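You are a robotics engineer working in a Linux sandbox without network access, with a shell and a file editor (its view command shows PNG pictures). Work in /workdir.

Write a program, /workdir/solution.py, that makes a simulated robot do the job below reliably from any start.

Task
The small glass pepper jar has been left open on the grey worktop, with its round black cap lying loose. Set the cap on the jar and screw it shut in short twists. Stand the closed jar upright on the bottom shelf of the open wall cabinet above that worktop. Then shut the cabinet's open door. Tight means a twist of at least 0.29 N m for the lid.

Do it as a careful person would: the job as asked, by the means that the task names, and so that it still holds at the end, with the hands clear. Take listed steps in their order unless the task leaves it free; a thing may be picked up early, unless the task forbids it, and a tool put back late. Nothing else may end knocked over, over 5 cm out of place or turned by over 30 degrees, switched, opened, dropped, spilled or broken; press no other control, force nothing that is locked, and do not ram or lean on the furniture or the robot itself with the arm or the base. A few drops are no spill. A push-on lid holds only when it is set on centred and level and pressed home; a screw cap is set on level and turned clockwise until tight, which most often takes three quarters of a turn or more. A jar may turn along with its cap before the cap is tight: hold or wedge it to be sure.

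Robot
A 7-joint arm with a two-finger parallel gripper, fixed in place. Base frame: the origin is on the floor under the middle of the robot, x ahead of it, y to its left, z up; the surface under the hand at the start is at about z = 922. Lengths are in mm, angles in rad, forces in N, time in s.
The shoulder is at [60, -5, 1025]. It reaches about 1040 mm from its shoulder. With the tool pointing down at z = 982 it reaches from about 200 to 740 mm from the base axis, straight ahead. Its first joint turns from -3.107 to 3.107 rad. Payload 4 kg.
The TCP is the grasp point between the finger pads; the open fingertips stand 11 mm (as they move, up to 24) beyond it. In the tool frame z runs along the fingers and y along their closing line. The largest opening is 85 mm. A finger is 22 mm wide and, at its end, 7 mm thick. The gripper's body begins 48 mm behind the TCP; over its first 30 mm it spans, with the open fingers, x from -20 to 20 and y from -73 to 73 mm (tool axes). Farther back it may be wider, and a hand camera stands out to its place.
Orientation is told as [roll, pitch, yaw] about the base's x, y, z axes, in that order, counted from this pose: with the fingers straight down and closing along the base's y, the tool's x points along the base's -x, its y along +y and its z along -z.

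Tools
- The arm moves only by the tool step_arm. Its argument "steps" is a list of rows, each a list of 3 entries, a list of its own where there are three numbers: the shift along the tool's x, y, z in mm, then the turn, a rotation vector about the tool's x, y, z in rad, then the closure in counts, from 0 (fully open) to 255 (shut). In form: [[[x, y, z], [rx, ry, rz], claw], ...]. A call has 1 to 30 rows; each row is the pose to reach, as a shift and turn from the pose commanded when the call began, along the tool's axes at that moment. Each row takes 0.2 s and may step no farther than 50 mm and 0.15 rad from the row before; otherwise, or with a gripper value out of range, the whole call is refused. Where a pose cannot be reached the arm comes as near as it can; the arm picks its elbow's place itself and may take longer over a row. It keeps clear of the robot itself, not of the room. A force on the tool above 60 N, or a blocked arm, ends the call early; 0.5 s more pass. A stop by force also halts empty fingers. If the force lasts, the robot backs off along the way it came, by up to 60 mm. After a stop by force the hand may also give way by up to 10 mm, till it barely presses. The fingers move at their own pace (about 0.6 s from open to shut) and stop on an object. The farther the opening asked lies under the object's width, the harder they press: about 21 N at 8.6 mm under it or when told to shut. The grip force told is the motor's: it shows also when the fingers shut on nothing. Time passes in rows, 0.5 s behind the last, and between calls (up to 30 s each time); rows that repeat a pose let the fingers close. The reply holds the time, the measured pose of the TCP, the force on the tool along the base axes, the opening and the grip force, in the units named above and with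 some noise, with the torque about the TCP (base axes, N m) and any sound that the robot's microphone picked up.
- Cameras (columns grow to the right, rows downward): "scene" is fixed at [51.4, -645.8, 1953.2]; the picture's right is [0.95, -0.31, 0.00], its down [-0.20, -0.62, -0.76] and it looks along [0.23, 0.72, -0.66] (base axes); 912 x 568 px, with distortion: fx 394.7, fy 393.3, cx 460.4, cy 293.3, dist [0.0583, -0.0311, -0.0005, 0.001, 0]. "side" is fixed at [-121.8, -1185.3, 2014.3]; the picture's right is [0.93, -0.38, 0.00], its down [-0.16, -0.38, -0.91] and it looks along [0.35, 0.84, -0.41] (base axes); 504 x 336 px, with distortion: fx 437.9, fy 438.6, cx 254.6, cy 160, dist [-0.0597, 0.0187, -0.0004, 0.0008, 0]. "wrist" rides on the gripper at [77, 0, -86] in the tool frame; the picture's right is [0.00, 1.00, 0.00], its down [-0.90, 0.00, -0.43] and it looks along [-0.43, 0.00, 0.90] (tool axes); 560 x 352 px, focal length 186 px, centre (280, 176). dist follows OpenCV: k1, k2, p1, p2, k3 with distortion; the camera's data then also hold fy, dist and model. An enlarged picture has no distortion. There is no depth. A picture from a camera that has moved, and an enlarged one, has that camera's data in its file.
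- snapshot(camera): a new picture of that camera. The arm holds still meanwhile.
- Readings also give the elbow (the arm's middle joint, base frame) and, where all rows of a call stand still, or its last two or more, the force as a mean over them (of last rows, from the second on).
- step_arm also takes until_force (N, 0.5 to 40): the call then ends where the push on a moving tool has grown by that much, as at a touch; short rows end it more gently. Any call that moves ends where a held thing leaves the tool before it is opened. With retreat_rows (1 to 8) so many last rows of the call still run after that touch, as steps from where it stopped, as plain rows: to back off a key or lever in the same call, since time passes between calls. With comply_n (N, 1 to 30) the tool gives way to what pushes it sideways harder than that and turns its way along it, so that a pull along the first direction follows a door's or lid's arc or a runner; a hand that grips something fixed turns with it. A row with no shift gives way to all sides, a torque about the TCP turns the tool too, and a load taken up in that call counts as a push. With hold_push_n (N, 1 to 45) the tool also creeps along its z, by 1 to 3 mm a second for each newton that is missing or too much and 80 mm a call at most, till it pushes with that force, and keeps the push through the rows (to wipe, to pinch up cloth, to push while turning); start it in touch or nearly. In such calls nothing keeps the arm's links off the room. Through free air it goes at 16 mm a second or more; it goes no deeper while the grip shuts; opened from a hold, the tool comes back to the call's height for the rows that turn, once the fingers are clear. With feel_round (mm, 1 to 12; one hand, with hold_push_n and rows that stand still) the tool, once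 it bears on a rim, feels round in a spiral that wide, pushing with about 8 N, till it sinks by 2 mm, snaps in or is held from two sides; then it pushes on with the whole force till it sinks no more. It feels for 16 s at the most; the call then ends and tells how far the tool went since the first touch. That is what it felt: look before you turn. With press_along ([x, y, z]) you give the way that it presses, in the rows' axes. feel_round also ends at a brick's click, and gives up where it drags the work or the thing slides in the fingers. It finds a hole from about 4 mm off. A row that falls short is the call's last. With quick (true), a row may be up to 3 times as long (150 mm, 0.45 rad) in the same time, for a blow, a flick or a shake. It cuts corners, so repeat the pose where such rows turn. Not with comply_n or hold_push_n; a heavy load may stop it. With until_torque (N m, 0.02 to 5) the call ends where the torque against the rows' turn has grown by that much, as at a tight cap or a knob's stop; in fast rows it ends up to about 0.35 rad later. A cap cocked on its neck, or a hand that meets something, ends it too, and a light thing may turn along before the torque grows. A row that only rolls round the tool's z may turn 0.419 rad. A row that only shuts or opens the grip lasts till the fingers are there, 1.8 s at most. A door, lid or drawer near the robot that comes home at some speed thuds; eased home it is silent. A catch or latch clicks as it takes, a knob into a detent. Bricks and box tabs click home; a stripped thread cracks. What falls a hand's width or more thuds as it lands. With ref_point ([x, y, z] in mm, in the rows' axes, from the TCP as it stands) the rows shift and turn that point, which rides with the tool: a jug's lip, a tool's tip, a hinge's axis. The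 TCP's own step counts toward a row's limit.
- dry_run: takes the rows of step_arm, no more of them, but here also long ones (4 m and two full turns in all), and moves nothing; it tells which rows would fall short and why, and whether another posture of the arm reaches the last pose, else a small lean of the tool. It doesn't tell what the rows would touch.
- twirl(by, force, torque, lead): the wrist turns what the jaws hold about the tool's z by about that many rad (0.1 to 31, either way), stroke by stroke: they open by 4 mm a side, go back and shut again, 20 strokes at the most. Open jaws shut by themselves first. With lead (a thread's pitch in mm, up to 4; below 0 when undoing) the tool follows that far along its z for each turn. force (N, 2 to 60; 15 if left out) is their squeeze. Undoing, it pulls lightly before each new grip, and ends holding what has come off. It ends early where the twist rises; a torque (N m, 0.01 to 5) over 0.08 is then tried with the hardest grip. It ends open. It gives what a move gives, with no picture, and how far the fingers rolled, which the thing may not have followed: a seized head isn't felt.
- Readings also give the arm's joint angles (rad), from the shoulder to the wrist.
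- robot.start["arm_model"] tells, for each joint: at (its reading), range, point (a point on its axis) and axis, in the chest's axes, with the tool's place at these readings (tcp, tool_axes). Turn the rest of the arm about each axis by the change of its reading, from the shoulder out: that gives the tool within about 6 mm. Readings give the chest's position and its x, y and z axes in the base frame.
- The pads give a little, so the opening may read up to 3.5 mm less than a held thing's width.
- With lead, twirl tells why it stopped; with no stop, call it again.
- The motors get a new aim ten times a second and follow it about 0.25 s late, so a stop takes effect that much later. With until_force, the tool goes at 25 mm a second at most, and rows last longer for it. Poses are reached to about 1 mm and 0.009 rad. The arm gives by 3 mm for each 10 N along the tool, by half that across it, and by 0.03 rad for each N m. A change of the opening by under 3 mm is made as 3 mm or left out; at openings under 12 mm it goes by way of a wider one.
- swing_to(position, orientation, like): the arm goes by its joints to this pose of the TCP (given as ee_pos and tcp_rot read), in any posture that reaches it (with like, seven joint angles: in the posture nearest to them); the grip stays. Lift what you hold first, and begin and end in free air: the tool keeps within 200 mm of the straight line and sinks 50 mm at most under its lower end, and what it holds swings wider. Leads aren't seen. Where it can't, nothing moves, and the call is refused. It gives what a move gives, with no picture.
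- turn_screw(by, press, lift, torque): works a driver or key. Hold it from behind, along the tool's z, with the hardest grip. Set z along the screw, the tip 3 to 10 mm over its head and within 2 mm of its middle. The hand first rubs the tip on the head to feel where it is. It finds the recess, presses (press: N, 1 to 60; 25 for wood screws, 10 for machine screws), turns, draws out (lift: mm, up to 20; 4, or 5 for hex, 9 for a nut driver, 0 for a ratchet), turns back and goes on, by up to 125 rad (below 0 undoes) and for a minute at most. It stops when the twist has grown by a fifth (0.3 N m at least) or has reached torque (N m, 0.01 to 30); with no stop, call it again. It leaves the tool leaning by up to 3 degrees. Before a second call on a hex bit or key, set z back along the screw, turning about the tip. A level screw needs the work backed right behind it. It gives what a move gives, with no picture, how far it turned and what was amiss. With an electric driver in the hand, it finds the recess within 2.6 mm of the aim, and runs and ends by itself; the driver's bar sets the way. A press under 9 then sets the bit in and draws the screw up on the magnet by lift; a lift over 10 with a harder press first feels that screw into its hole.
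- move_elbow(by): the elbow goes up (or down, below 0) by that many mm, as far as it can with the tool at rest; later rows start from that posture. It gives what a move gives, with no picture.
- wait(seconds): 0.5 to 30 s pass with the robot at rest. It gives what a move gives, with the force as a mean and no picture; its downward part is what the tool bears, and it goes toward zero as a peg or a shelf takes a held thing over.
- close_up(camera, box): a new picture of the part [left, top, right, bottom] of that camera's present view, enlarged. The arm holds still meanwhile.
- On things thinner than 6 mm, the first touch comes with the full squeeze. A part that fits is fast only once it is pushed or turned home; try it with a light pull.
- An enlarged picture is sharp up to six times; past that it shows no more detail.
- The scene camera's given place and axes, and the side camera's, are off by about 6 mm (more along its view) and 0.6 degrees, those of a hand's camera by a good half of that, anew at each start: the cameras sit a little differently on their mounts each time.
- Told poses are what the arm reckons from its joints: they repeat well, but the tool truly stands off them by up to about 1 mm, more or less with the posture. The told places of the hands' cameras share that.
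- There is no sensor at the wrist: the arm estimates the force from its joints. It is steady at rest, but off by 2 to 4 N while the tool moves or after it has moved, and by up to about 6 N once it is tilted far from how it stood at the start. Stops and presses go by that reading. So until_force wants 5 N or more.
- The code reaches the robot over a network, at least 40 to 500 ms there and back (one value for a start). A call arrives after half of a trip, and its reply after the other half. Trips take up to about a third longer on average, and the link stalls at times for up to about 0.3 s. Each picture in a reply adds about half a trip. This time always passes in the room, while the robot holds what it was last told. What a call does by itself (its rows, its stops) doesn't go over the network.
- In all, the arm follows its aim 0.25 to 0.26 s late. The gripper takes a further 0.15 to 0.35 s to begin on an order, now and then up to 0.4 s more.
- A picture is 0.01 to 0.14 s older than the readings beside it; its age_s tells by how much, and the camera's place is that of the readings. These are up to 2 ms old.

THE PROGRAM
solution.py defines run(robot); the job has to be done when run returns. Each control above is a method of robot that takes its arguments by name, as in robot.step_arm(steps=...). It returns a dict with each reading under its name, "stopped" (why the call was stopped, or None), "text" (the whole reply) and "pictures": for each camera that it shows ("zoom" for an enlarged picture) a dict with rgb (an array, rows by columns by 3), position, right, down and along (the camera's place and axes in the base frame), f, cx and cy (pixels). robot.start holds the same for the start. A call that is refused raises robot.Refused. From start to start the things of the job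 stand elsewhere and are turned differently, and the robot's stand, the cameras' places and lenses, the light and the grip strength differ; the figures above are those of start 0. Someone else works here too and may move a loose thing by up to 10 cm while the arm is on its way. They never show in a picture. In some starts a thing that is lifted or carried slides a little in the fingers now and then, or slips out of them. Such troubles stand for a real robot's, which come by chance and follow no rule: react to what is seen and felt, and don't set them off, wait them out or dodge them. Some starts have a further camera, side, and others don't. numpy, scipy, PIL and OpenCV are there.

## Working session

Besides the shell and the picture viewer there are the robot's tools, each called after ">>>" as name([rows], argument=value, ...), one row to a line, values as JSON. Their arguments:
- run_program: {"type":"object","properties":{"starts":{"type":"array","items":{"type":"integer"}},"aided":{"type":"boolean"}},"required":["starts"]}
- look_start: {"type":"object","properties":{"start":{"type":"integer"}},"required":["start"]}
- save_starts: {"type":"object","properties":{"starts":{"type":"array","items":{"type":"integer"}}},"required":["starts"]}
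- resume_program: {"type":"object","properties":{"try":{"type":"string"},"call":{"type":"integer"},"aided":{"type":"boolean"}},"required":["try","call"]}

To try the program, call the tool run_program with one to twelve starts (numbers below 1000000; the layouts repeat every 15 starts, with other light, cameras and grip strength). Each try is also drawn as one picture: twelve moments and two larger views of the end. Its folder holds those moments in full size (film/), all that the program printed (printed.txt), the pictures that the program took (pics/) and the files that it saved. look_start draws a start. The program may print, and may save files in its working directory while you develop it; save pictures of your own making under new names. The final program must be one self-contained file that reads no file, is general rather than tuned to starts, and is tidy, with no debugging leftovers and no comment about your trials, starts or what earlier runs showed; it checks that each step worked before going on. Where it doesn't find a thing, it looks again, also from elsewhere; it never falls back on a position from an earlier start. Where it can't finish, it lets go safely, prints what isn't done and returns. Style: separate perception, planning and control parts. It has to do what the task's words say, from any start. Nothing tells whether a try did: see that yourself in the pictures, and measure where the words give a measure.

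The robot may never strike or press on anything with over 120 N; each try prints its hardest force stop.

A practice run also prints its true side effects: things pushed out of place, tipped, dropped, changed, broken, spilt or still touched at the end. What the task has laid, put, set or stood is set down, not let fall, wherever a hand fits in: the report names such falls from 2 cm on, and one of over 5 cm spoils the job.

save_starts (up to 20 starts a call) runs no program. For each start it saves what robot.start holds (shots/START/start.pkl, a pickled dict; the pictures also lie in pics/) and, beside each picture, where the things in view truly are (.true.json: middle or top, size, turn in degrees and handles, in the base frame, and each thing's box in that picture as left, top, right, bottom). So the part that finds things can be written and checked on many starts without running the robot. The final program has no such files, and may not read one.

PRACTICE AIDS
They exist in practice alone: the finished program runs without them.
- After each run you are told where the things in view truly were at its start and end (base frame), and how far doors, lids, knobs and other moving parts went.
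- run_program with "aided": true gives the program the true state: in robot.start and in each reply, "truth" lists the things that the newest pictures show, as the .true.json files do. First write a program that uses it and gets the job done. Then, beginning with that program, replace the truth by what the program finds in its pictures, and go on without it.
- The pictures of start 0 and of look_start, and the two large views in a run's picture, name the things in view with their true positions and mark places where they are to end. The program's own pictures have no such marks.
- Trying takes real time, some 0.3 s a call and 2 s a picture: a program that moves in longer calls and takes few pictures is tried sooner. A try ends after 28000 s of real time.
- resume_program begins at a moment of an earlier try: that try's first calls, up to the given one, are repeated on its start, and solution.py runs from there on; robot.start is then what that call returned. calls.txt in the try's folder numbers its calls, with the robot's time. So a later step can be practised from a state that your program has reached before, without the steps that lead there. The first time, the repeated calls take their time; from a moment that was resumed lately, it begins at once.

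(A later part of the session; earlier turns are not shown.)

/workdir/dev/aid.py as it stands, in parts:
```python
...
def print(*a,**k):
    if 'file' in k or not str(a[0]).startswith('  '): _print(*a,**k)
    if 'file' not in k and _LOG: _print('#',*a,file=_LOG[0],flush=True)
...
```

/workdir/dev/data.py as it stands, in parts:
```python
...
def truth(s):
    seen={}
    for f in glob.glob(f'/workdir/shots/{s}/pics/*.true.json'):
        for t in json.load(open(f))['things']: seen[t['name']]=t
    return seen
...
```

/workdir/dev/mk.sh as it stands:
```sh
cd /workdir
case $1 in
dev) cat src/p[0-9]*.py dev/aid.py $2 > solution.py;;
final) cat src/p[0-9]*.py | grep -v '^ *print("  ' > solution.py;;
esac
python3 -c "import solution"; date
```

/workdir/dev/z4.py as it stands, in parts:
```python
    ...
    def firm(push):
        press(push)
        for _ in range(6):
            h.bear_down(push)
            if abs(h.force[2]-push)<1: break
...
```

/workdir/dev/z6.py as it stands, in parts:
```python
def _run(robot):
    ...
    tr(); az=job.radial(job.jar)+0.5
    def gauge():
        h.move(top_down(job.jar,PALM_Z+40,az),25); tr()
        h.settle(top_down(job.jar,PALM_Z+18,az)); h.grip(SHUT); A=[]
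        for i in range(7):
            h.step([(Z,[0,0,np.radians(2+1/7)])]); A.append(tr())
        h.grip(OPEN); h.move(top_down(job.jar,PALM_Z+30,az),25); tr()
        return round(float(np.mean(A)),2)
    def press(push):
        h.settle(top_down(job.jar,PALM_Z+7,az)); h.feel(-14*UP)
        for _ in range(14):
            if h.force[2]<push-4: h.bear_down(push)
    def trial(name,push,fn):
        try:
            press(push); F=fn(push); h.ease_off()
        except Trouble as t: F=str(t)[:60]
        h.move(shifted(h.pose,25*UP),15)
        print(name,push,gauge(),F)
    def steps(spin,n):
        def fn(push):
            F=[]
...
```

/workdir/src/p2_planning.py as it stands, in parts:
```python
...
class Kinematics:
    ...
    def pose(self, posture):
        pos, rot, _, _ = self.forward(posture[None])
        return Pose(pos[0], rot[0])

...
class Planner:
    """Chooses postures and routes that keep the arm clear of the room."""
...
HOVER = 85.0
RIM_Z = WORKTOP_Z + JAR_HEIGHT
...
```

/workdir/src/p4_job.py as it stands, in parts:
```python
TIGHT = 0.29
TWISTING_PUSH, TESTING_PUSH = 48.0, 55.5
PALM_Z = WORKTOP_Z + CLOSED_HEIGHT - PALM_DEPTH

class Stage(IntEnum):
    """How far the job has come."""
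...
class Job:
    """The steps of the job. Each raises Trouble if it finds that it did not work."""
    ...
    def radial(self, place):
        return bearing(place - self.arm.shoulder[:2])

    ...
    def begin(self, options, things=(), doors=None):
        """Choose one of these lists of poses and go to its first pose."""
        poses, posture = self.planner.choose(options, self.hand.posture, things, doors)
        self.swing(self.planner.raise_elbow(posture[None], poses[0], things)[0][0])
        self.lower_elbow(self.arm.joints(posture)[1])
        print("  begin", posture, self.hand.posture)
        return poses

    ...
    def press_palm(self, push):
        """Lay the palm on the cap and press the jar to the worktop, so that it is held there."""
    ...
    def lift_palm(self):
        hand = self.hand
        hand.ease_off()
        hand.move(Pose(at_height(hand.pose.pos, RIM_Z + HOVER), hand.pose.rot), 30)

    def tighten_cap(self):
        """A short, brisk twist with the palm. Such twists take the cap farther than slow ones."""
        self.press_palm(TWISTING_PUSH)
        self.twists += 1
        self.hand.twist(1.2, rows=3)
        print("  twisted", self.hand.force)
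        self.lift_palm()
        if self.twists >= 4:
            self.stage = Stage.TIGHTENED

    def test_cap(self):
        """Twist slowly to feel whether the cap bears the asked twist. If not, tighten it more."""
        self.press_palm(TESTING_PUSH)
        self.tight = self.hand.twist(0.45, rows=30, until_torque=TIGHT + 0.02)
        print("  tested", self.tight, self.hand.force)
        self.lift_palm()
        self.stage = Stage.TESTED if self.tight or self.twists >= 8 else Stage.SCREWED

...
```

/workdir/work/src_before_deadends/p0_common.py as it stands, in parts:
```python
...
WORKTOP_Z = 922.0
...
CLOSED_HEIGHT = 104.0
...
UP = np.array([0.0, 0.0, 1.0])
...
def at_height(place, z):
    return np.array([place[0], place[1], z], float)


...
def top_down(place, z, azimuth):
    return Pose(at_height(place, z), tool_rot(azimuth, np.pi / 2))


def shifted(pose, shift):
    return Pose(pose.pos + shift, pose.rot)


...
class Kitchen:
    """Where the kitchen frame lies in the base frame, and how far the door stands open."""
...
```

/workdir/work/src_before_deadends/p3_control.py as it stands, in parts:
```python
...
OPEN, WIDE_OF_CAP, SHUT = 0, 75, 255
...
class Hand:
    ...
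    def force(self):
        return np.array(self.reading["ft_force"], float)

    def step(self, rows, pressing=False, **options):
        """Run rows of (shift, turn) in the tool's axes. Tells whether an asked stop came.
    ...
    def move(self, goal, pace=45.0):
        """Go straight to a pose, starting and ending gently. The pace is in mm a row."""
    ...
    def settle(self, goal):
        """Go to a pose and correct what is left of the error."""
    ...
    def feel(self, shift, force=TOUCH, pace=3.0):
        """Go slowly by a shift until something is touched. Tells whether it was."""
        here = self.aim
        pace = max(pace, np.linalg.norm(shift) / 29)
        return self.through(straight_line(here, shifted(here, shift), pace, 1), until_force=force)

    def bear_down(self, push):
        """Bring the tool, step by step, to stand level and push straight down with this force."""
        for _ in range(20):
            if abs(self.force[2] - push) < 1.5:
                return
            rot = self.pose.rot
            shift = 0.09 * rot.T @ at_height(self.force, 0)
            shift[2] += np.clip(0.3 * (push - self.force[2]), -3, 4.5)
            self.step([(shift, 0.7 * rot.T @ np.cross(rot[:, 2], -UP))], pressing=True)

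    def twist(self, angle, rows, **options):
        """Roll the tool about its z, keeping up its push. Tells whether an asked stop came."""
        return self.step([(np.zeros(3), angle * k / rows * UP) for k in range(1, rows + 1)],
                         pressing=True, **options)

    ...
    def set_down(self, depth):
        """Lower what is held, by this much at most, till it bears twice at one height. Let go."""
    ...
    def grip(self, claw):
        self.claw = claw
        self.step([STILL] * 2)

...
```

```bash
cd /workdir; for f in z4 z5 z6; do echo "=== $f"; sed -n '13,60p' dev/$f.py; done; for r in 064_start512 068_start512 064_start600 058_start511; do echo == $r; grep -B1 "tighten_cap/twist" runs/$r/log.txt | grep -v "^--" | head -0; awk '/press_palm\/bear_down/{l=$0} /tighten_cap\/twist/{print l; print $0}' runs/$r/log.txt | head -8 | sed 's/[a-z_]*\///g' | cut -c1-170; done
```

```text
=== z4
        h.grip(OPEN); h.move(top_down(job.jar,PALM_Z+30,az),25); tr()
        return round(float(np.mean(A)),2)
    def press(push):
        h.settle(top_down(job.jar,PALM_Z+7,az)); h.feel(-14*UP)
        for _ in range(14):
            if h.force[2]<push-4: h.bear_down(push)
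    def trial(name,push,fn):
        try:
            press(push); F=fn(push); h.ease_off()
        except Trouble as t: F=str(t)[:60]
        h.move(shifted(h.pose,25*UP),15)
        print(name,push,gauge(),F)
    def steps(spin,n):
        def fn(push):
            F=[]
            for _ in range(n): h.bear_down(push,spin); F.append(h.force[2])
            return np.round([np.mean(F),np.max(F)],1)
        return fn
    def long(spin,n):
        def fn(push):
            for _ in range(4): h.bear_down(push,0.06)
            f=h.force
            h.step([(Z,[0,0,spin*i]) for i in range(1,n+1)],pressing=True)
            return f,h.force
        return fn
    def firm(push):
        press(push)
        for _ in range(6):
            h.bear_down(push)
            if abs(h.force[2]-push)<1: break
    def stroke(**k): return h.step([(Z,[0,0,0.41])],pressing=True,**k)
    for T in (0.03,0.06,0.09,0.12):
        R=[]
        for i in range(6):
            h.settle(top_down(job.jar,PALM_Z+7,az)); h.move(top_down(job.jar,PALM_Z+4,az)); R.append(int(stroke(until_torque=T)))
        print('air',T,R)
    def fn(push):
        F=[]
        for _ in range(3):
            for _ in range(6):
                h.bear_down(push)
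                if abs(h.force[2]-push)<1: break
            a=h.force[2]; stroke(); F.append((round(float(a),1),round(float(h.force[2]),1),round(float(h.fading_twist()),2)))
        return F
    for _ in range(3): trial('brisk',55,fn)
    for T in (0.30,0.34,0.38,0.42,0.46):
        R=[]
        for i in range(6):
=== z5
        h.grip(OPEN); h.move(top_down(job.jar,PALM_Z+30,az),25); tr()
        return round(float(np.mean(A)),2)
    def press(push):
        h.settle(top_down(job.jar,PALM_Z+7,az)); h.feel(-14*UP)
        for _ in range(14):
            if h.force[2]<push-4: h.bear_down(push)
    def trial(name,push,fn):
        try:
            press(push); F=fn(push); h.ease_off()
        except Trouble as t: F=str(t)[:60]
        h.move(shifted(h.pose,25*UP),15)
        print(name,push,gauge(),F)
    def steps(spin,n):
        def fn(push):
            F=[]
            for _ in range(n): h.bear_down(push,spin); F.append(h.force[2])
            return np.round([np.mean(F),np.max(F)],1)
        return fn
    def long(spin,n):
        def fn(push):
            for _ in range(4): h.bear_down(push,0.06)
            f=h.force
            h.step([(Z,[0,0,spin*i]) for i in range(1,n+1)],pressing=True)
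            return f,h.force
        return fn
    def bear(push,spin=0.0,side=Z,lean=Z):
        rot=h.pose.rot
        shift=0.09*rot.T@at_height(h.force-side,0); shift[2]+=np.clip(0.3*(push-h.force[2]),-3,4.5)
        h.step([(shift,0.7*rot.T@(np.cross(rot[:,2],-UP)+lean)+[0,0,spin])],pressing=True)
    def var(spin,n,null=0,rows=1,pure=False,**k):
        def fn(push):
            F=[]
            for _ in range(n):
                for _ in range(null): bear(push,**k)
                if pure: h.step([(Z,[0,0,spin*i]) for i in range(1,rows+1)],pressing=True)
                else: bear(push,spin,**k)
                F.append(h.force)
            return np.mean(F,0),np.array(F)[-3:].ravel()
        return fn
    def loosen():
        press(56)
        for _ in range(3): h.bear_down(56)
        for _ in range(3): h.bear_down(56,-0.06)
        h.ease_off(); h.move(shifted(h.pose,25*UP),15); print('loose',tr(),end=' ')
    X=np.array([1.,0,0]);Y=np.array([0,1.,0])
    for name,fn in [('A slow',var(0.08,12)),('B 0.4',var(0.4,3)),('C pure null',var(0.4,3,3,1,True)),('D long',var(0.4,1,3,3,True)),
        ('E side',var(0.08,12,side=5*X)),('F lean',var(0.08,12,lean=0.015*X)),('G 0.4 null',var(0.4,3,3)),('H pure raw',var(0.4,3,0,1,True)),('B 0.4',var(0.4,3)),('A slow',var(0.08,12))]:
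        trial(name,40,fn)
=== z6
        h.grip(OPEN); h.move(top_down(job.jar,PALM_Z+30,az),25); tr()
        return round(float(np.mean(A)),2)
    def press(push):
        h.settle(top_down(job.jar,PALM_Z+7,az)); h.feel(-14*UP)
        for _ in range(14):
            if h.force[2]<push-4: h.bear_down(push)
    def trial(name,push,fn):
        try:
            press(push); F=fn(push); h.ease_off()
        except Trouble as t: F=str(t)[:60]
        h.move(shifted(h.pose,25*UP),15)
        print(name,push,gauge(),F)
    def steps(spin,n):
        def fn(push):
            F=[]
            for _ in range(n): h.bear_down(push,spin); F.append(h.force[2])
            return np.round([np.mean(F),np.max(F)],1)
        return fn
    def long(spin,n):
        def fn(push):
            for _ in range(4): h.bear_down(push,0.06)
            f=h.force
            h.step([(Z,[0,0,spin*i]) for i in range(1,n+1)],pressing=True)
            return f,h.force
        return fn
    def bear(push,spin=0.0,side=Z,lean=Z):
        rot=h.pose.rot
        shift=0.09*rot.T@at_height(h.force-side,0); shift[2]+=np.clip(0.3*(push-h.force[2]),-3,4.5)
        h.step([(shift,0.7*rot.T@(np.cross(rot[:,2],-UP)+lean)+[0,0,spin])],pressing=True)
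    def var(spin,n,null=0,rows=1,pure=False,**k):
        def fn(push):
            F=[]
            for _ in range(n):
                for _ in range(null): bear(push,**k)
                if pure: h.step([(Z,[0,0,spin*i]) for i in range(1,rows+1)],pressing=True)
                else: bear(push,spin,**k)
                F.append(h.force)
            return np.mean(F,0),np.array(F)[-3:].ravel()
        return fn
    def loosen():
        press(56)
        for _ in range(3): h.bear_down(56)
        for _ in range(3): h.bear_down(56,-0.06)
        h.ease_off(); h.move(shifted(h.pose,25*UP),15); print('loose',tr(),end=' ')
    def reset():
        job.begin([[top_down(job.jar,z,az) for z in (RIM_Z+HOVER,PALM_Z)]]); h.move(top_down(job.jar,PALM_Z+25,az),25)
    trial('slow',56,var(0.08,12))
    for name,push,fn in [('D',40,var(0.4,1,2,3,True))]*4+[('B',40,var(0.4,3))]*3+[('D',50,var(0.4,1,2,3,True))]*3+[('B',50,var(0.4,3))]*3:
== 064_start512
91 bear_down t 153.6 p [526.0, -251.6, 976.6] F [-4.4, 3.0, 47.6] M [-0.09, -0.34, -0.02] w 84.7 0.1 q [-0.46  0.58  0.06  1.29 -0.03  1.28  0.53]  
92 twist t 155.0 p [525.3, -253.8, 976.1] F [0.2, 1.0, 52.0] M [-0.3, -0.06, 0.43] w 84.7 0.1 q [ 0.01  0.73  1.01  1.31 -0.61  1.43 -0.23]  
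111 bear_down t 177.6 p [526.3, -255.5, 976.4] F [-2.9, 2.1, 47.4] M [0.36, -0.1, 0.0] w 84.7 0.0 q [-0.44  0.58  0.11  1.28 -0.06  1.28  0.56]  
112 twist t 179.0 p [526.3, -255.8, 976.0] F [-0.9, 2.6, 53.1] M [0.26, -0.46, 0.31] w 84.7 0.0 q [ 0.03  0.74  1.06  1.31 -0.64  1.43 -0.2 ]  
131 bear_down t 201.4 p [527.4, -254.8, 976.5] F [-3.1, 3.3, 48.0] M [0.21, -0.29, 0.11] w 84.7 0.0 q [-0.45  0.58  0.1   1.28 -0.06  1.28  0.55]  
132 twist t 202.9 p [526.6, -256.9, 975.9] F [0.4, 2.0, 51.7] M [-0.01, -0.29, 0.34] w 84.7 0.0 q [ 0.02  0.74  1.05  1.31 -0.64  1.44 -0.21]  
150 bear_down t 224.4 p [525.3, -257.8, 976.4] F [-5.0, 3.2, 47.0] M [-0.09, -0.32, 0.07] w 84.7 0.0 q [-0.45  0.58  0.1   1.28 -0.05  1.28  0.55]  
151 twist t 225.9 p [524.7, -259.9, 976.0] F [0.1, 0.3, 51.3] M [0.03, -0.06, 0.39] w 84.7 0.1 q [ 0.02  0.74  1.04  1.3  -0.63  1.44 -0.21]  
== 068_start512
17 bear_down t 158.2 p [526.2, -249.5, 976.3] F [-1.5, 1.8, 46.9] M [-0.03, 0.08, 0.08] w 84.7 0.1 q [-0.46  0.58  0.06  1.29 -0.04  1.28  0.53]  
18 twist t 159.7 p [524.1, -251.0, 975.9] F [-2.0, 1.3, 51.6] M [0.21, 0.02, 0.16] w 84.7 0.1 q [ 0.02  0.72  1.01  1.32 -0.61  1.43 -0.22]  
35 bear_down t 180.0 p [527.7, -251.5, 976.2] F [-2.6, 1.6, 47.2] M [0.16, -0.09, 0.11] w 84.7 0.0 q [-0.44  0.58  0.1   1.29 -0.06  1.27  0.55]  
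36 twist t 181.4 p [526.3, -253.7, 976.1] F [-1.5, 1.0, 53.4] M [0.11, -0.19, 0.37] w 84.7 0.0 q [ 0.04  0.74  1.05  1.31 -0.63  1.43 -0.2 ]  
54 bear_down t 202.6 p [528.4, -253.4, 976.1] F [-2.3, 1.4, 47.1] M [0.12, 0.08, -0.02] w 84.7 0.0 q [-0.44  0.58  0.1   1.28 -0.06  1.28  0.55]  
55 twist t 204.0 p [527.5, -255.2, 975.9] F [-0.4, 1.2, 51.2] M [-0.12, -0.13, 0.35] w 84.7 0.2 q [ 0.02  0.75  1.04  1.3  -0.63  1.45 -0.21]  
72 bear_down t 224.3 p [529.1, -256.6, 976.4] F [-3.3, 1.7, 46.9] M [-0.05, -0.26, 0.09] w 84.7 0.0 q [-0.45  0.58  0.1   1.28 -0.06  1.28  0.55]  
73 twist t 225.7 p [528.0, -258.5, 975.7] F [-1.2, 2.6, 49.4] M [-0.28, -0.01, 0.34] w 84.7 0.1 q [ 0.01  0.75  1.05  1.29 -0.64  1.45 -0.2 ]  
== 064_start600
92 bear_down t 159.3 p [588.6, -232.3, 976.8] F [-6.8, 2.5, 47.6] M [0.27, -0.37, 0.0] w 85.1 0.0 q [-0.41  0.7   0.01  1.07 -0.    1.37  0.51]  
93 twist t 160.8 p [589.1, -234.7, 976.7] F [0.0, 0.4, 48.3] M [0.26, -0.24, 0.25] w 85.1 0.1 q [-0.02  0.82  0.94  1.08 -0.63  1.52 -0.29]  
112 bear_down t 183.9 p [590.7, -234.7, 976.5] F [-5.4, 1.2, 46.7] M [0.32, -0.47, 0.26] w 85.1 0.0 q [-0.42  0.7   0.    1.06  0.    1.38  0.5 ]  
113 twist t 185.3 p [590.2, -236.0, 976.6] F [0.7, 1.0, 47.8] M [0.09, -0.17, 0.45] w 85.1 0.2 q [-0.02  0.82  0.93  1.08 -0.63  1.51 -0.3 ]  
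132 bear_down t 208.2 p [591.5, -235.0, 976.7] F [-5.0, -0.2, 46.6] M [0.57, -0.32, 0.18] w 85.1 0.0 q [-0.41  0.7   0.01  1.06 -0.    1.38  0.51]  
133 twist t 209.7 p [590.5, -237.4, 976.6] F [1.2, -2.7, 50.6] M [0.61, -0.03, 0.2] w 85.1 0.1 q [-0.02  0.83  0.94  1.07 -0.63  1.52 -0.29]  
152 bear_down t 232.7 p [592.2, -236.7, 976.5] F [-4.7, 4.0, 48.6] M [-0.06, -0.09, 0.19] w 85.1 0.2 q [-0.41  0.71  0.02  1.05 -0.01  1.38  0.51]  
153 twist t 234.1 p [591.9, -238.8, 976.5] F [0.5, 0.5, 52.3] M [0.13, 0.01, 0.32] w 85.1 0.1 q [-0.02  0.84  0.95  1.06 -0.65  1.53 -0.29]  
== 058_start511
92 bear_down t 167.9 p [522.9, -308.3, 977.3] F [-4.0, 1.4, 47.9] M [0.0, -0.28, -0.04] w 84.8 0.0 q [-0.57  0.64  0.04  1.17 -0.03  1.33  0.52]  
93 twist t 169.6 p [520.9, -310.7, 977.2] F [0.4, -0.3, 52.9] M [-0.03, 0.01, 0.25] w 84.8 0.0 q [-0.14  0.78  0.98  1.2  -0.63  1.47 -0.26]  
111 bear_down t 194.1 p [521.2, -311.3, 977.0] F [-3.1, 2.6, 46.8] M [0.09, -0.24, -0.03] w 84.8 0.1 q [-0.56  0.64  0.07  1.18 -0.04  1.33  0.54]  
112 twist t 195.7 p [521.0, -312.7, 977.6] F [2.7, 1.6, 51.8] M [-0.03, -0.34, 0.2] w 84.8 0.1 q [-0.12  0.79  1.02  1.19 -0.65  1.48 -0.24]  
132 bear_down t 222.3 p [521.3, -313.1, 977.2] F [-2.6, 1.2, 47.6] M [0.34, -0.13, 0.06] w 84.8 0.0 q [-0.56  0.65  0.08  1.17 -0.05  1.33  0.55]  
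133 twist t 224.0 p [520.9, -314.8, 977.3] F [2.2, 0.9, 50.6] M [0.1, -0.2, 0.29] w 84.8 0.1 q [-0.13  0.79  1.03  1.19 -0.66  1.49 -0.23]  
150 bear_down t 247.5 p [521.1, -314.8, 977.1] F [-5.4, 2.8, 47.2] M [-0.06, -0.31, 0.16] w 84.8 0.0 q [-0.56  0.65  0.07  1.17 -0.04  1.33  0.54]  
151 twist t 249.1 p [520.7, -318.0, 977.5] F [1.5, -0.6, 49.7] M [-0.04, -0.16, 0.21] w 84.8 0.1 q [-0.14  0.8   1.01  1.17 -0.65  1.5  -0.24]  
```

```bash
cd /workdir && cat > dev/q2.py <<'EOF'
def _run(robot):
    job=Job(robot); h=job.hand; Z=np.zeros(3)
    k=job.kitchen=job.eyes.kitchen=Kitchen(*KIT); job.planner=Planner(job.arm,k)
    def tr():
        robot.snapshot(camera='wrist'); j=robot.truth['spice jar']; l=robot.truth['lid']
        job.jar=np.array(j['centre'][:2]); return int((l['yaw']-j['yaw'])%360)
    a0=tr()
    def bear(push,spin=0.0,side=Z,lean=Z):
        rot=h.pose.rot
        shift=0.09*rot.T@at_height(h.force-side,0); shift[2]+=np.clip(0.3*(push-h.force[2]),-3,4.5)
        h.step([(shift,0.7*rot.T@(np.cross(rot[:,2],-UP)+lean)+[0,0,spin])],pressing=True)
    def trial(name,push,fn,aside=0.5,off=(0,0)):
        az=job.radial(job.jar)+aside
        job.begin([[top_down(job.jar,z,az) for z in (RIM_Z+HOVER,PALM_Z)]])
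        try:
            p=job.jar+off
            h.move(top_down(p,PALM_Z+7,az),25); h.settle(top_down(p,PALM_Z+7,az)); h.feel(-14*UP); h.bear_down(push)
            fn(push); F=(h.force,h.reading['moment'][2])
        except Trouble as t: F=str(t)[:60]
        job.lift_palm()
        print(name,push,aside,off,'gain',a0-tr(),F,job.jar)
    def D(push): h.twist(1.2,3)
    def B(push):
        for _ in range(3): bear(push,0.4)
    def lean(v):
        def fn(push):
            for _ in range(2): bear(push,lean=np.array(v))
            h.twist(1.2,3)
        return fn
    def drag(v):
        def fn(push):
            s=h.pose.rot.T@np.array(v,float)
            h.step([(s*i/9,[0,0,0.135*i]) for i in range(1,10)],pressing=True)
        return fn
    def kicks(push):
        h.step([(Z,[0,0,0.4*(i//3+1)]) for i in range(9)],pressing=True)
    for t in PLAN(locals()): trial(*t)
KIT=(673,298,0.0)
def PLAN(L):
    D,B,lean,drag,kicks=[L[n] for n in 'D B lean drag kicks'.split()]
    return [('D',48,D),('D',40,D),('B',40,B),('B',48,B),('kicks',48,kicks),('D',48,D,1.3),('D',48,D,-0.3),('D',48,D,0.5,(4,0)),('D',48,D,0.5,(0,4)),
      ('lean',48,lean((0.02,0,0))),('lean',48,lean((0,0.02,0))),('drag',48,drag((-10,0,0))),('D',30,D)]
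EOF
bash dev/mk.sh dev dev/q2.py
```

```text
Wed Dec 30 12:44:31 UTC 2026
```

>>> resume_program(try="062_start512", call=75, aided=true)

```text
start 512: the program ran to its end; ended at 438 s after 240 calls; force stops 0; side effects: none; picture: runs/069_start512/film.png
truly, at the start (base frame, mm): spice jar middle [693.0, -249.0, 972.0], turned -29.0 degrees; near wall cabinet left door middle [398.0, 287.0, 1748.0], turned to 90.0 degrees (shut 0.0, open 100.0); lid middle [500.0, -50.0, 931.0], turned 0.0 degrees; near base cabinet drawer middle [562.0, 2.0, 772.0], slid to 0.0 (shut 0.0, open 360.0)
truly, at the end (base frame, mm): spice jar middle [535.0, -276.0, 972.0], turned 94.0 degrees; near wall cabinet left door middle [398.0, 287.0, 1748.0], turned to 90.0 degrees (shut 0.0, open 100.0); lid middle [535.0, -276.0, 1017.0], turned -118.0 degrees; near base cabinet drawer middle [562.0, 2.0, 772.0], slid to 0.0 (shut 0.0, open 360.0); impact driver chuck middle [862.0, -566.0, 1120.0], turned to 0.0 degrees (shut 0.0, open 360.0)
truly, parts that move: near wall cabinet left door turns from 0 (shut) to 100 (open) degrees: 90 at the start, 90 to 90 on the way, 90 at the end; near base cabinet drawer slides from 0 (shut) to 360 (open) mm: 0 at the start, 0 to 0 on the way, 0 at the end; impact driver chuck turns from 0 (shut) to 360 (open) degrees: 0 at the start, 0 to 0 on the way, 0 at the end
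D 48 0.5 (0, 0) gain 11 (array([-1.5,  0.8, 51.6]), 0.29) [ 526. -252.]
D 40 0.5 (0, 0) gain 11 (array([-0.9,  1. , 41. ]), 0.36) [ 527. -254.]
B 40 0.5 (0, 0) gain 11 (array([-1.8,  3.5, 43.2]), 0.39) [ 528. -256.]
B 48 0.5 (0, 0) gain 11 (array([ 0.9,  1.7, 48.1]), 0.39) [ 530. -259.]
kicks 48 0.5 (0, 0) gain 11 (array([ 0.7,  1.5, 53.9]), 0.18) [ 531. -260.]
D 48 1.3 (0, 0) gain 11 (array([ 0.1,  4.2, 50.4]), 0.4) [ 530. -262.]
D 48 -0.3 (0, 0) gain 11 (array([-1.7,  1.5, 50.4]), 0.26) [ 530. -266.]
D 48 0.5 (4, 0) gain 11 (array([ 0.2,  1.4, 51. ]), 0.31) [ 535. -264.]
D 48 0.5 (0, 4) gain 11 (array([ 3. ,  0.3, 50.6]), 0.29) [ 535. -266.]
lean 48 0.5 (0, 0) gain 11 (array([-1.3,  1.2, 49.6]), 0.37) [ 537. -271.]
lean 48 0.5 (0, 0) gain 11 (array([ 0.9,  3.5, 50.7]), 0.38) [ 539. -273.]
drag 48 0.5 (0, 0) gain 11 (array([ 0.7,  3.2, 43.8]), 0.3) [ 534. -274.]
D 30 0.5 (0, 0) gain 11 (array([-1.4,  0.5, 28.1]), 0.15) [ 535. -276.]
```

```bash
cd /workdir && cp work/final_v2.py solution.py
```

```text
(no output)
```

```bash
cd /workdir && python3 - <<'EOF'
s=open('dev/q2.py').read()
s=s[:s.index('    for t in PLAN')]
s+='''    def back(push): h.twist(-0.8,2)
    def slow(push): h.twist(0.45,15)
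    def shift(v):
        az=job.radial(job.jar)+0.5
        job.begin([[top_down(job.jar,z,az) for z in (RIM_Z+HOVER,RIM_Z)]])
        h.claw=WIDE_OF_CAP; h.settle(top_down(job.jar,WORKTOP_Z+CLOSED_HEIGHT+7,az)); h.grip(SHUT)
        h.move(shifted(h.pose,8*UP),5); h.move(shifted(h.pose,np.array(v,float)),15); h.set_down(20)
        h.move(shifted(h.pose,60*UP)); print('moved',a0-tr(),job.jar)
    trial('D',48,D); trial('back',50,back); trial('D',48,D); trial('D',44,D)
    shift((0,0,0)); trial('D',48,D); trial('D',44,D)
    shift((45,-45,0)); trial('D',48,D); trial('D',44,D)
    shift((-110,-40,0)); trial('D',48,D); trial('D',44,D)
    trial('slow',57.5,slow)
KIT=(673,298,0.0)
'''
open('dev/q3.py','w').write(s)
EOF
bash dev/mk.sh dev dev/q3.py
```

```text
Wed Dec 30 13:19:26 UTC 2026
```

>>> resume_program(try="062_start512", call=75, aided=true)

```text
start 512: the program ran to its end; ended at 302 s after 130 calls; force stops 0; side effects: none; picture: runs/070_start512/film.png
truly, at the start (base frame, mm): spice jar middle [693.0, -249.0, 972.0], turned -29.0 degrees; near wall cabinet left door middle [398.0, 287.0, 1748.0], turned to 90.0 degrees (shut 0.0, open 100.0); lid middle [500.0, -50.0, 931.0], turned 0.0 degrees; near base cabinet drawer middle [562.0, 2.0, 772.0], slid to 0.0 (shut 0.0, open 360.0)
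truly, at the end (base frame, mm): spice jar middle [579.0, -311.0, 972.0], turned -38.0 degrees; near wall cabinet left door middle [398.0, 287.0, 1748.0], turned to 90.0 degrees (shut 0.0, open 100.0); lid middle [579.0, -311.0, 1017.0], turned 111.0 degrees; impact driver chuck middle [862.0, -566.0, 1120.0], turned to 0.0 degrees (shut 0.0, open 360.0); impact driver trigger middle [864.0, -614.0, 1074.0], slid to -0.0 (shut 0.0, open 7.0); impact driver middle [865.0, -642.0, 1063.0], turned -88.0 degrees; near base cabinet drawer middle [562.0, 2.0, 772.0], slid to 0.0 (shut 0.0, open 360.0)
truly, parts that move: near wall cabinet left door turns from 0 (shut) to 100 (open) degrees: 90 at the start, 90 to 90 on the way, 90 at the end; near base cabinet drawer slides from 0 (shut) to 360 (open) mm: 0 at the start, 0 to 0 on the way, 0 at the end; impact driver chuck turns from 0 (shut) to 360 (open) degrees: 0 at the start, 0 to 0 on the way, 0 at the end; impact driver trigger slides from 0 (shut) to 7 (open) mm: -0 at the start, -0 to -0 on the way, -0 at the end
D 48 0.5 (0, 0) gain 11 (array([-2. , -0.2, 49.1]), 0.37) [ 527. -252.]
back 50 0.5 (0, 0) gain 10 (array([ 0.5,  1. , 49. ]), -0.12) [ 529. -252.]
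D 48 0.5 (0, 0) gain 11 (array([-0.4,  0.3, 49.4]), 0.23) [ 531. -255.]
D 44 0.5 (0, 0) gain 11 (array([-0.5,  2.7, 42.8]), 0.3) [ 532. -257.]
moved 11 [ 532. -257.]
D 48 0.5 (0, 0) gain 11 (array([ 0.2,  1.8, 49.8]), 0.21) [ 534. -261.]
D 44 0.5 (0, 0) gain 10 (array([-1.7, -0.3, 46.2]), 0.19) [ 535. -266.]
moved 10 [ 579. -311.]
(robot))
         ~~~~^^^^^^^^^^^^
  File "solution.py", line 1729, in _run
    shift((45,-45,0)); trial('D',48,D); trial('D',44,D)
                       ~~~~~^^^^^^^^^^
  File "solution.py", line 1696, in trial
    job.begin([[top_down(job.jar,z,az) for z in (RIM_Z+HOVER,PALM_Z)]])
    ~~~~~~~~~^^^^^^^^^^^^^^^^^^^^^^^^^^^^^^^^^^^^^^^^^^^^^^^^^^^^^^^^^^
  File "solution.py", line 1293, in begin
    poses, posture = self.planner.choose(options, self.hand.posture, things, doors)
                     ~~~~~~~~~~~~~~~~~~~^^^^^^^^^^^^^^^^^^^^^^^^^^^^^^^^^^^^^^^^^^^
  File "solution.py", line 846, in choose
    raise Trouble("the arm cannot get there")
<run_path>.Trouble: the arm cannot get there
```

```bash
cd /workdir && cp work/final_v2.py solution.py
```

```text
(no output)
```

```bash
cd /workdir && cp -r src work/src_before_slow && python3 - <<'EOF'
def rep(a,b):
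    global s
    assert s.count(a)==1,a
    s=s.replace(a,b)
p='src/p3_control.py'
s=open(p).read()
rep('''    def bear_down(self, push):
        """Bring the tool, step by step, to stand level and push straight down with this force."""
        for _ in range(20):
            if abs(self.force[2] - push) < 1.5:
                return
            rot = self.pose.rot
            shift = 0.09 * rot.T @ at_height(self.force, 0)
            shift[2] += np.clip(0.3 * (push - self.force[2]), -3, 4.5)
            self.step([(shift, 0.7 * rot.T @ np.cross(rot[:, 2], -UP))], pressing=True)
''','''    def press(self, push, roll=0.0):
        """One step toward standing level and pushing straight down with this force."""
        rot = self.pose.rot
        shift = 0.09 * rot.T @ at_height(self.force, 0)
        shift[2] += np.clip(0.3 * (push - self.force[2]), -3, 4.5)
        self.step([(shift, 0.7 * rot.T @ np.cross(rot[:, 2], -UP) + roll * UP)], pressing=True)

    def bear_down(self, push):
        """Press down, step by step, till the push has this force."""
        for _ in range(20):
            if abs(self.force[2] - push) < 1.5:
                return
            self.press(push)
''')
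open(p,'w').write(s)
s=open('dev/q2.py').read()
s=s[:s.index('    for t in PLAN')]
s+='''    def gauge():
        az=job.radial(job.jar)+0.5
        h.move(top_down(job.jar,PALM_Z+40,az),25)
        h.settle(top_down(job.jar,PALM_Z+18,az)); h.grip(SHUT); A=[]
        for i in range(5):
            h.step([(Z,[0,0,np.radians(2.2)])]); A.append(tr())
        h.grip(OPEN); h.move(top_down(job.jar,RIM_Z+HOVER,az),25); tr()
        print('  gauge',round(float(a0-np.mean(A)),2))
    def steps(spin,n):
        def fn(push):
            F=[];M=[]
            for _ in range(n): h.press(push,spin); F.append(np.linalg.norm(h.force)); M.append(h.reading['moment'][2])
            print('  F',np.array(F),'M',np.array(M))
        return fn
    trial('D',48,D); gauge()
    trial('steps',56.5,steps(0.08,10)); gauge()
    trial('steps',57.5,steps(0.08,10)); gauge()
KIT=(673,298,0.0)
'''
open('dev/q4.py','w').write(s.replace("print('  ","print('_ "))
EOF
bash dev/mk.sh dev dev/q4.py
```

```text
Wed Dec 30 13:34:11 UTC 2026
```

>>> resume_program(try="062_start512", call=75, aided=true)

```text
start 512: the program ran to its end; ended at 263 s after 124 calls; force stops 0; side effects: none; picture: runs/071_start512/film.png
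truly, at the start (base frame, mm): spice jar middle [693.0, -249.0, 972.0], turned -29.0 degrees; near wall cabinet left door middle [398.0, 287.0, 1748.0], turned to 90.0 degrees (shut 0.0, open 100.0); lid middle [500.0, -50.0, 931.0], turned 0.0 degrees; near base cabinet drawer middle [562.0, 2.0, 772.0], slid to 0.0 (shut 0.0, open 360.0)
truly, at the end (base frame, mm): spice jar middle [529.0, -257.0, 972.0], turned 72.0 degrees; near wall cabinet left door middle [398.0, 287.0, 1748.0], turned to 90.0 degrees (shut 0.0, open 100.0); lid middle [529.0, -257.0, 1017.0], turned -142.0 degrees; near base cabinet drawer middle [562.0, 2.0, 772.0], slid to 0.0 (shut 0.0, open 360.0)
truly, parts that move: near wall cabinet left door turns from 0 (shut) to 100 (open) degrees: 90 at the start, 90 to 90 on the way, 90 at the end; near base cabinet drawer slides from 0 (shut) to 360 (open) mm: 0 at the start, 0 to 0 on the way, 0 at the end
D 48 0.5 (0, 0) gain 11 (array([-3.9,  0.7, 50.9]), 0.43) [ 526. -252.]
_ gauge 11.0
_ F [57.02 55.7  56.33 55.58 57.07 58.   55.5  55.53 59.3  57.01] M [0.35 0.57 0.57 0.46 0.41 0.51 0.42 0.47 0.46 0.56]
steps 56.5 0.5 (0, 0) gain 14 (array([-0.6, -0.5, 57. ]), 0.56) [ 528. -253.]
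_ gauge 13.0
_ F [56.73 57.89 57.12 56.55 58.32 58.01 56.92 58.06 57.1  57.71] M [0.38 0.48 0.41 0.44 0.43 0.51 0.41 0.39 0.42 0.39]
steps 57.5 0.5 (0, 0) gain 13 (array([-0.8,  0.5, 57.7]), 0.39) [ 529. -255.]
_ gauge 13.2
```

```bash
cd /workdir && cp work/final_v2.py solution.py
```

```text
(no output)
```

```bash
cd /workdir && python3 - <<'EOF'
def rep(a,b):
    global s
    assert s.count(a)==1,a
    s=s.replace(a,b)
p='src/p4_job.py'
s=open(p).read()
rep('''TWISTING_PUSH, TESTING_PUSH = 48.0, 55.5
''','''BRISK_PUSH, FIRM_PUSH = 48.0, 56.0
BRISK_TWISTS, MOST_TWISTS = 4, 8
''')
rep('''        """A short, brisk twist with the palm. Such twists take the cap farther than slow ones."""
        self.press_palm(TWISTING_PUSH)
        self.twists += 1
        self.hand.twist(1.2, rows=3)
        print("  twisted", self.hand.force)
        self.lift_palm()
        if self.twists >= 4:
            self.stage = Stage.TIGHTENED
''','''        """A short twist with the palm. The first ones are brisk, the last slow and firm."""
        if self.twists < BRISK_TWISTS:
            self.press_palm(BRISK_PUSH)
            self.hand.twist(1.2, rows=3)
        else:
            self.press_palm(FIRM_PUSH)
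            for _ in range(10):
                self.hand.press(FIRM_PUSH, roll=0.08)
            self.stage = Stage.TIGHTENED
        self.twists += 1
        print("  twisted", self.hand.force)
        self.lift_palm()
''')
rep('''        self.press_palm(TESTING_PUSH)
''','''        self.press_palm(FIRM_PUSH)
''')
rep('''self.tight or self.twists >= 8 else''','''self.tight or self.twists >= MOST_TWISTS else''')
open(p,'w').write(s)
EOF
bash dev/mk.sh final && cp solution.py work/final_v3.py && awk 'length>100' solution.py | wc -l && diff work/final_v2.py solution.py
```

```text
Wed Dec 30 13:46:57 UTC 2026
0
1161a1162,1168
>     def press(self, push, roll=0.0):
>         """One step toward standing level and pushing straight down with this force."""
>         rot = self.pose.rot
>         shift = 0.09 * rot.T @ at_height(self.force, 0)
>         shift[2] += np.clip(0.3 * (push - self.force[2]), -3, 4.5)
>         self.step([(shift, 0.7 * rot.T @ np.cross(rot[:, 2], -UP) + roll * UP)], pressing=True)
> 
1163c1170
<         """Bring the tool, step by step, to stand level and push straight down with this force."""
---
>         """Press down, step by step, till the push has this force."""
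1167,1170c1174
<             rot = self.pose.rot
<             shift = 0.09 * rot.T @ at_height(self.force, 0)
<             shift[2] += np.clip(0.3 * (push - self.force[2]), -3, 4.5)
<             self.step([(shift, 0.7 * rot.T @ np.cross(rot[:, 2], -UP))], pressing=True)
---
>             self.press(push)
1218c1222,1223
< TWISTING_PUSH, TESTING_PUSH = 48.0, 55.5
---
> BRISK_PUSH, FIRM_PUSH = 48.0, 56.0
> BRISK_TWISTS, MOST_TWISTS = 4, 8
1505,1506c1510,1518
<         """A short, brisk twist with the palm. Such twists take the cap farther than slow ones."""
<         self.press_palm(TWISTING_PUSH)
---
>         """A short twist with the palm. The first ones are brisk, the last slow and firm."""
>         if self.twists < BRISK_TWISTS:
>             self.press_palm(BRISK_PUSH)
>             self.hand.twist(1.2, rows=3)
>         else:
>             self.press_palm(FIRM_PUSH)
>             for _ in range(10):
>                 self.hand.press(FIRM_PUSH, roll=0.08)
>             self.stage = Stage.TIGHTENED
1508d1519
<         self.hand.twist(1.2, rows=3)
1510,1511d1520
<         if self.twists >= 4:
<             self.stage = Stage.TIGHTENED
1515c1524
<         self.press_palm(TESTING_PUSH)
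---
>         self.press_palm(FIRM_PUSH)
1518c1527
<         self.stage = Stage.TESTED if self.tight or self.twists >= 8 else Stage.SCREWED
---
>         self.stage = Stage.TESTED if self.tight or self.twists >= MOST_TWISTS else Stage.SCREWED
```

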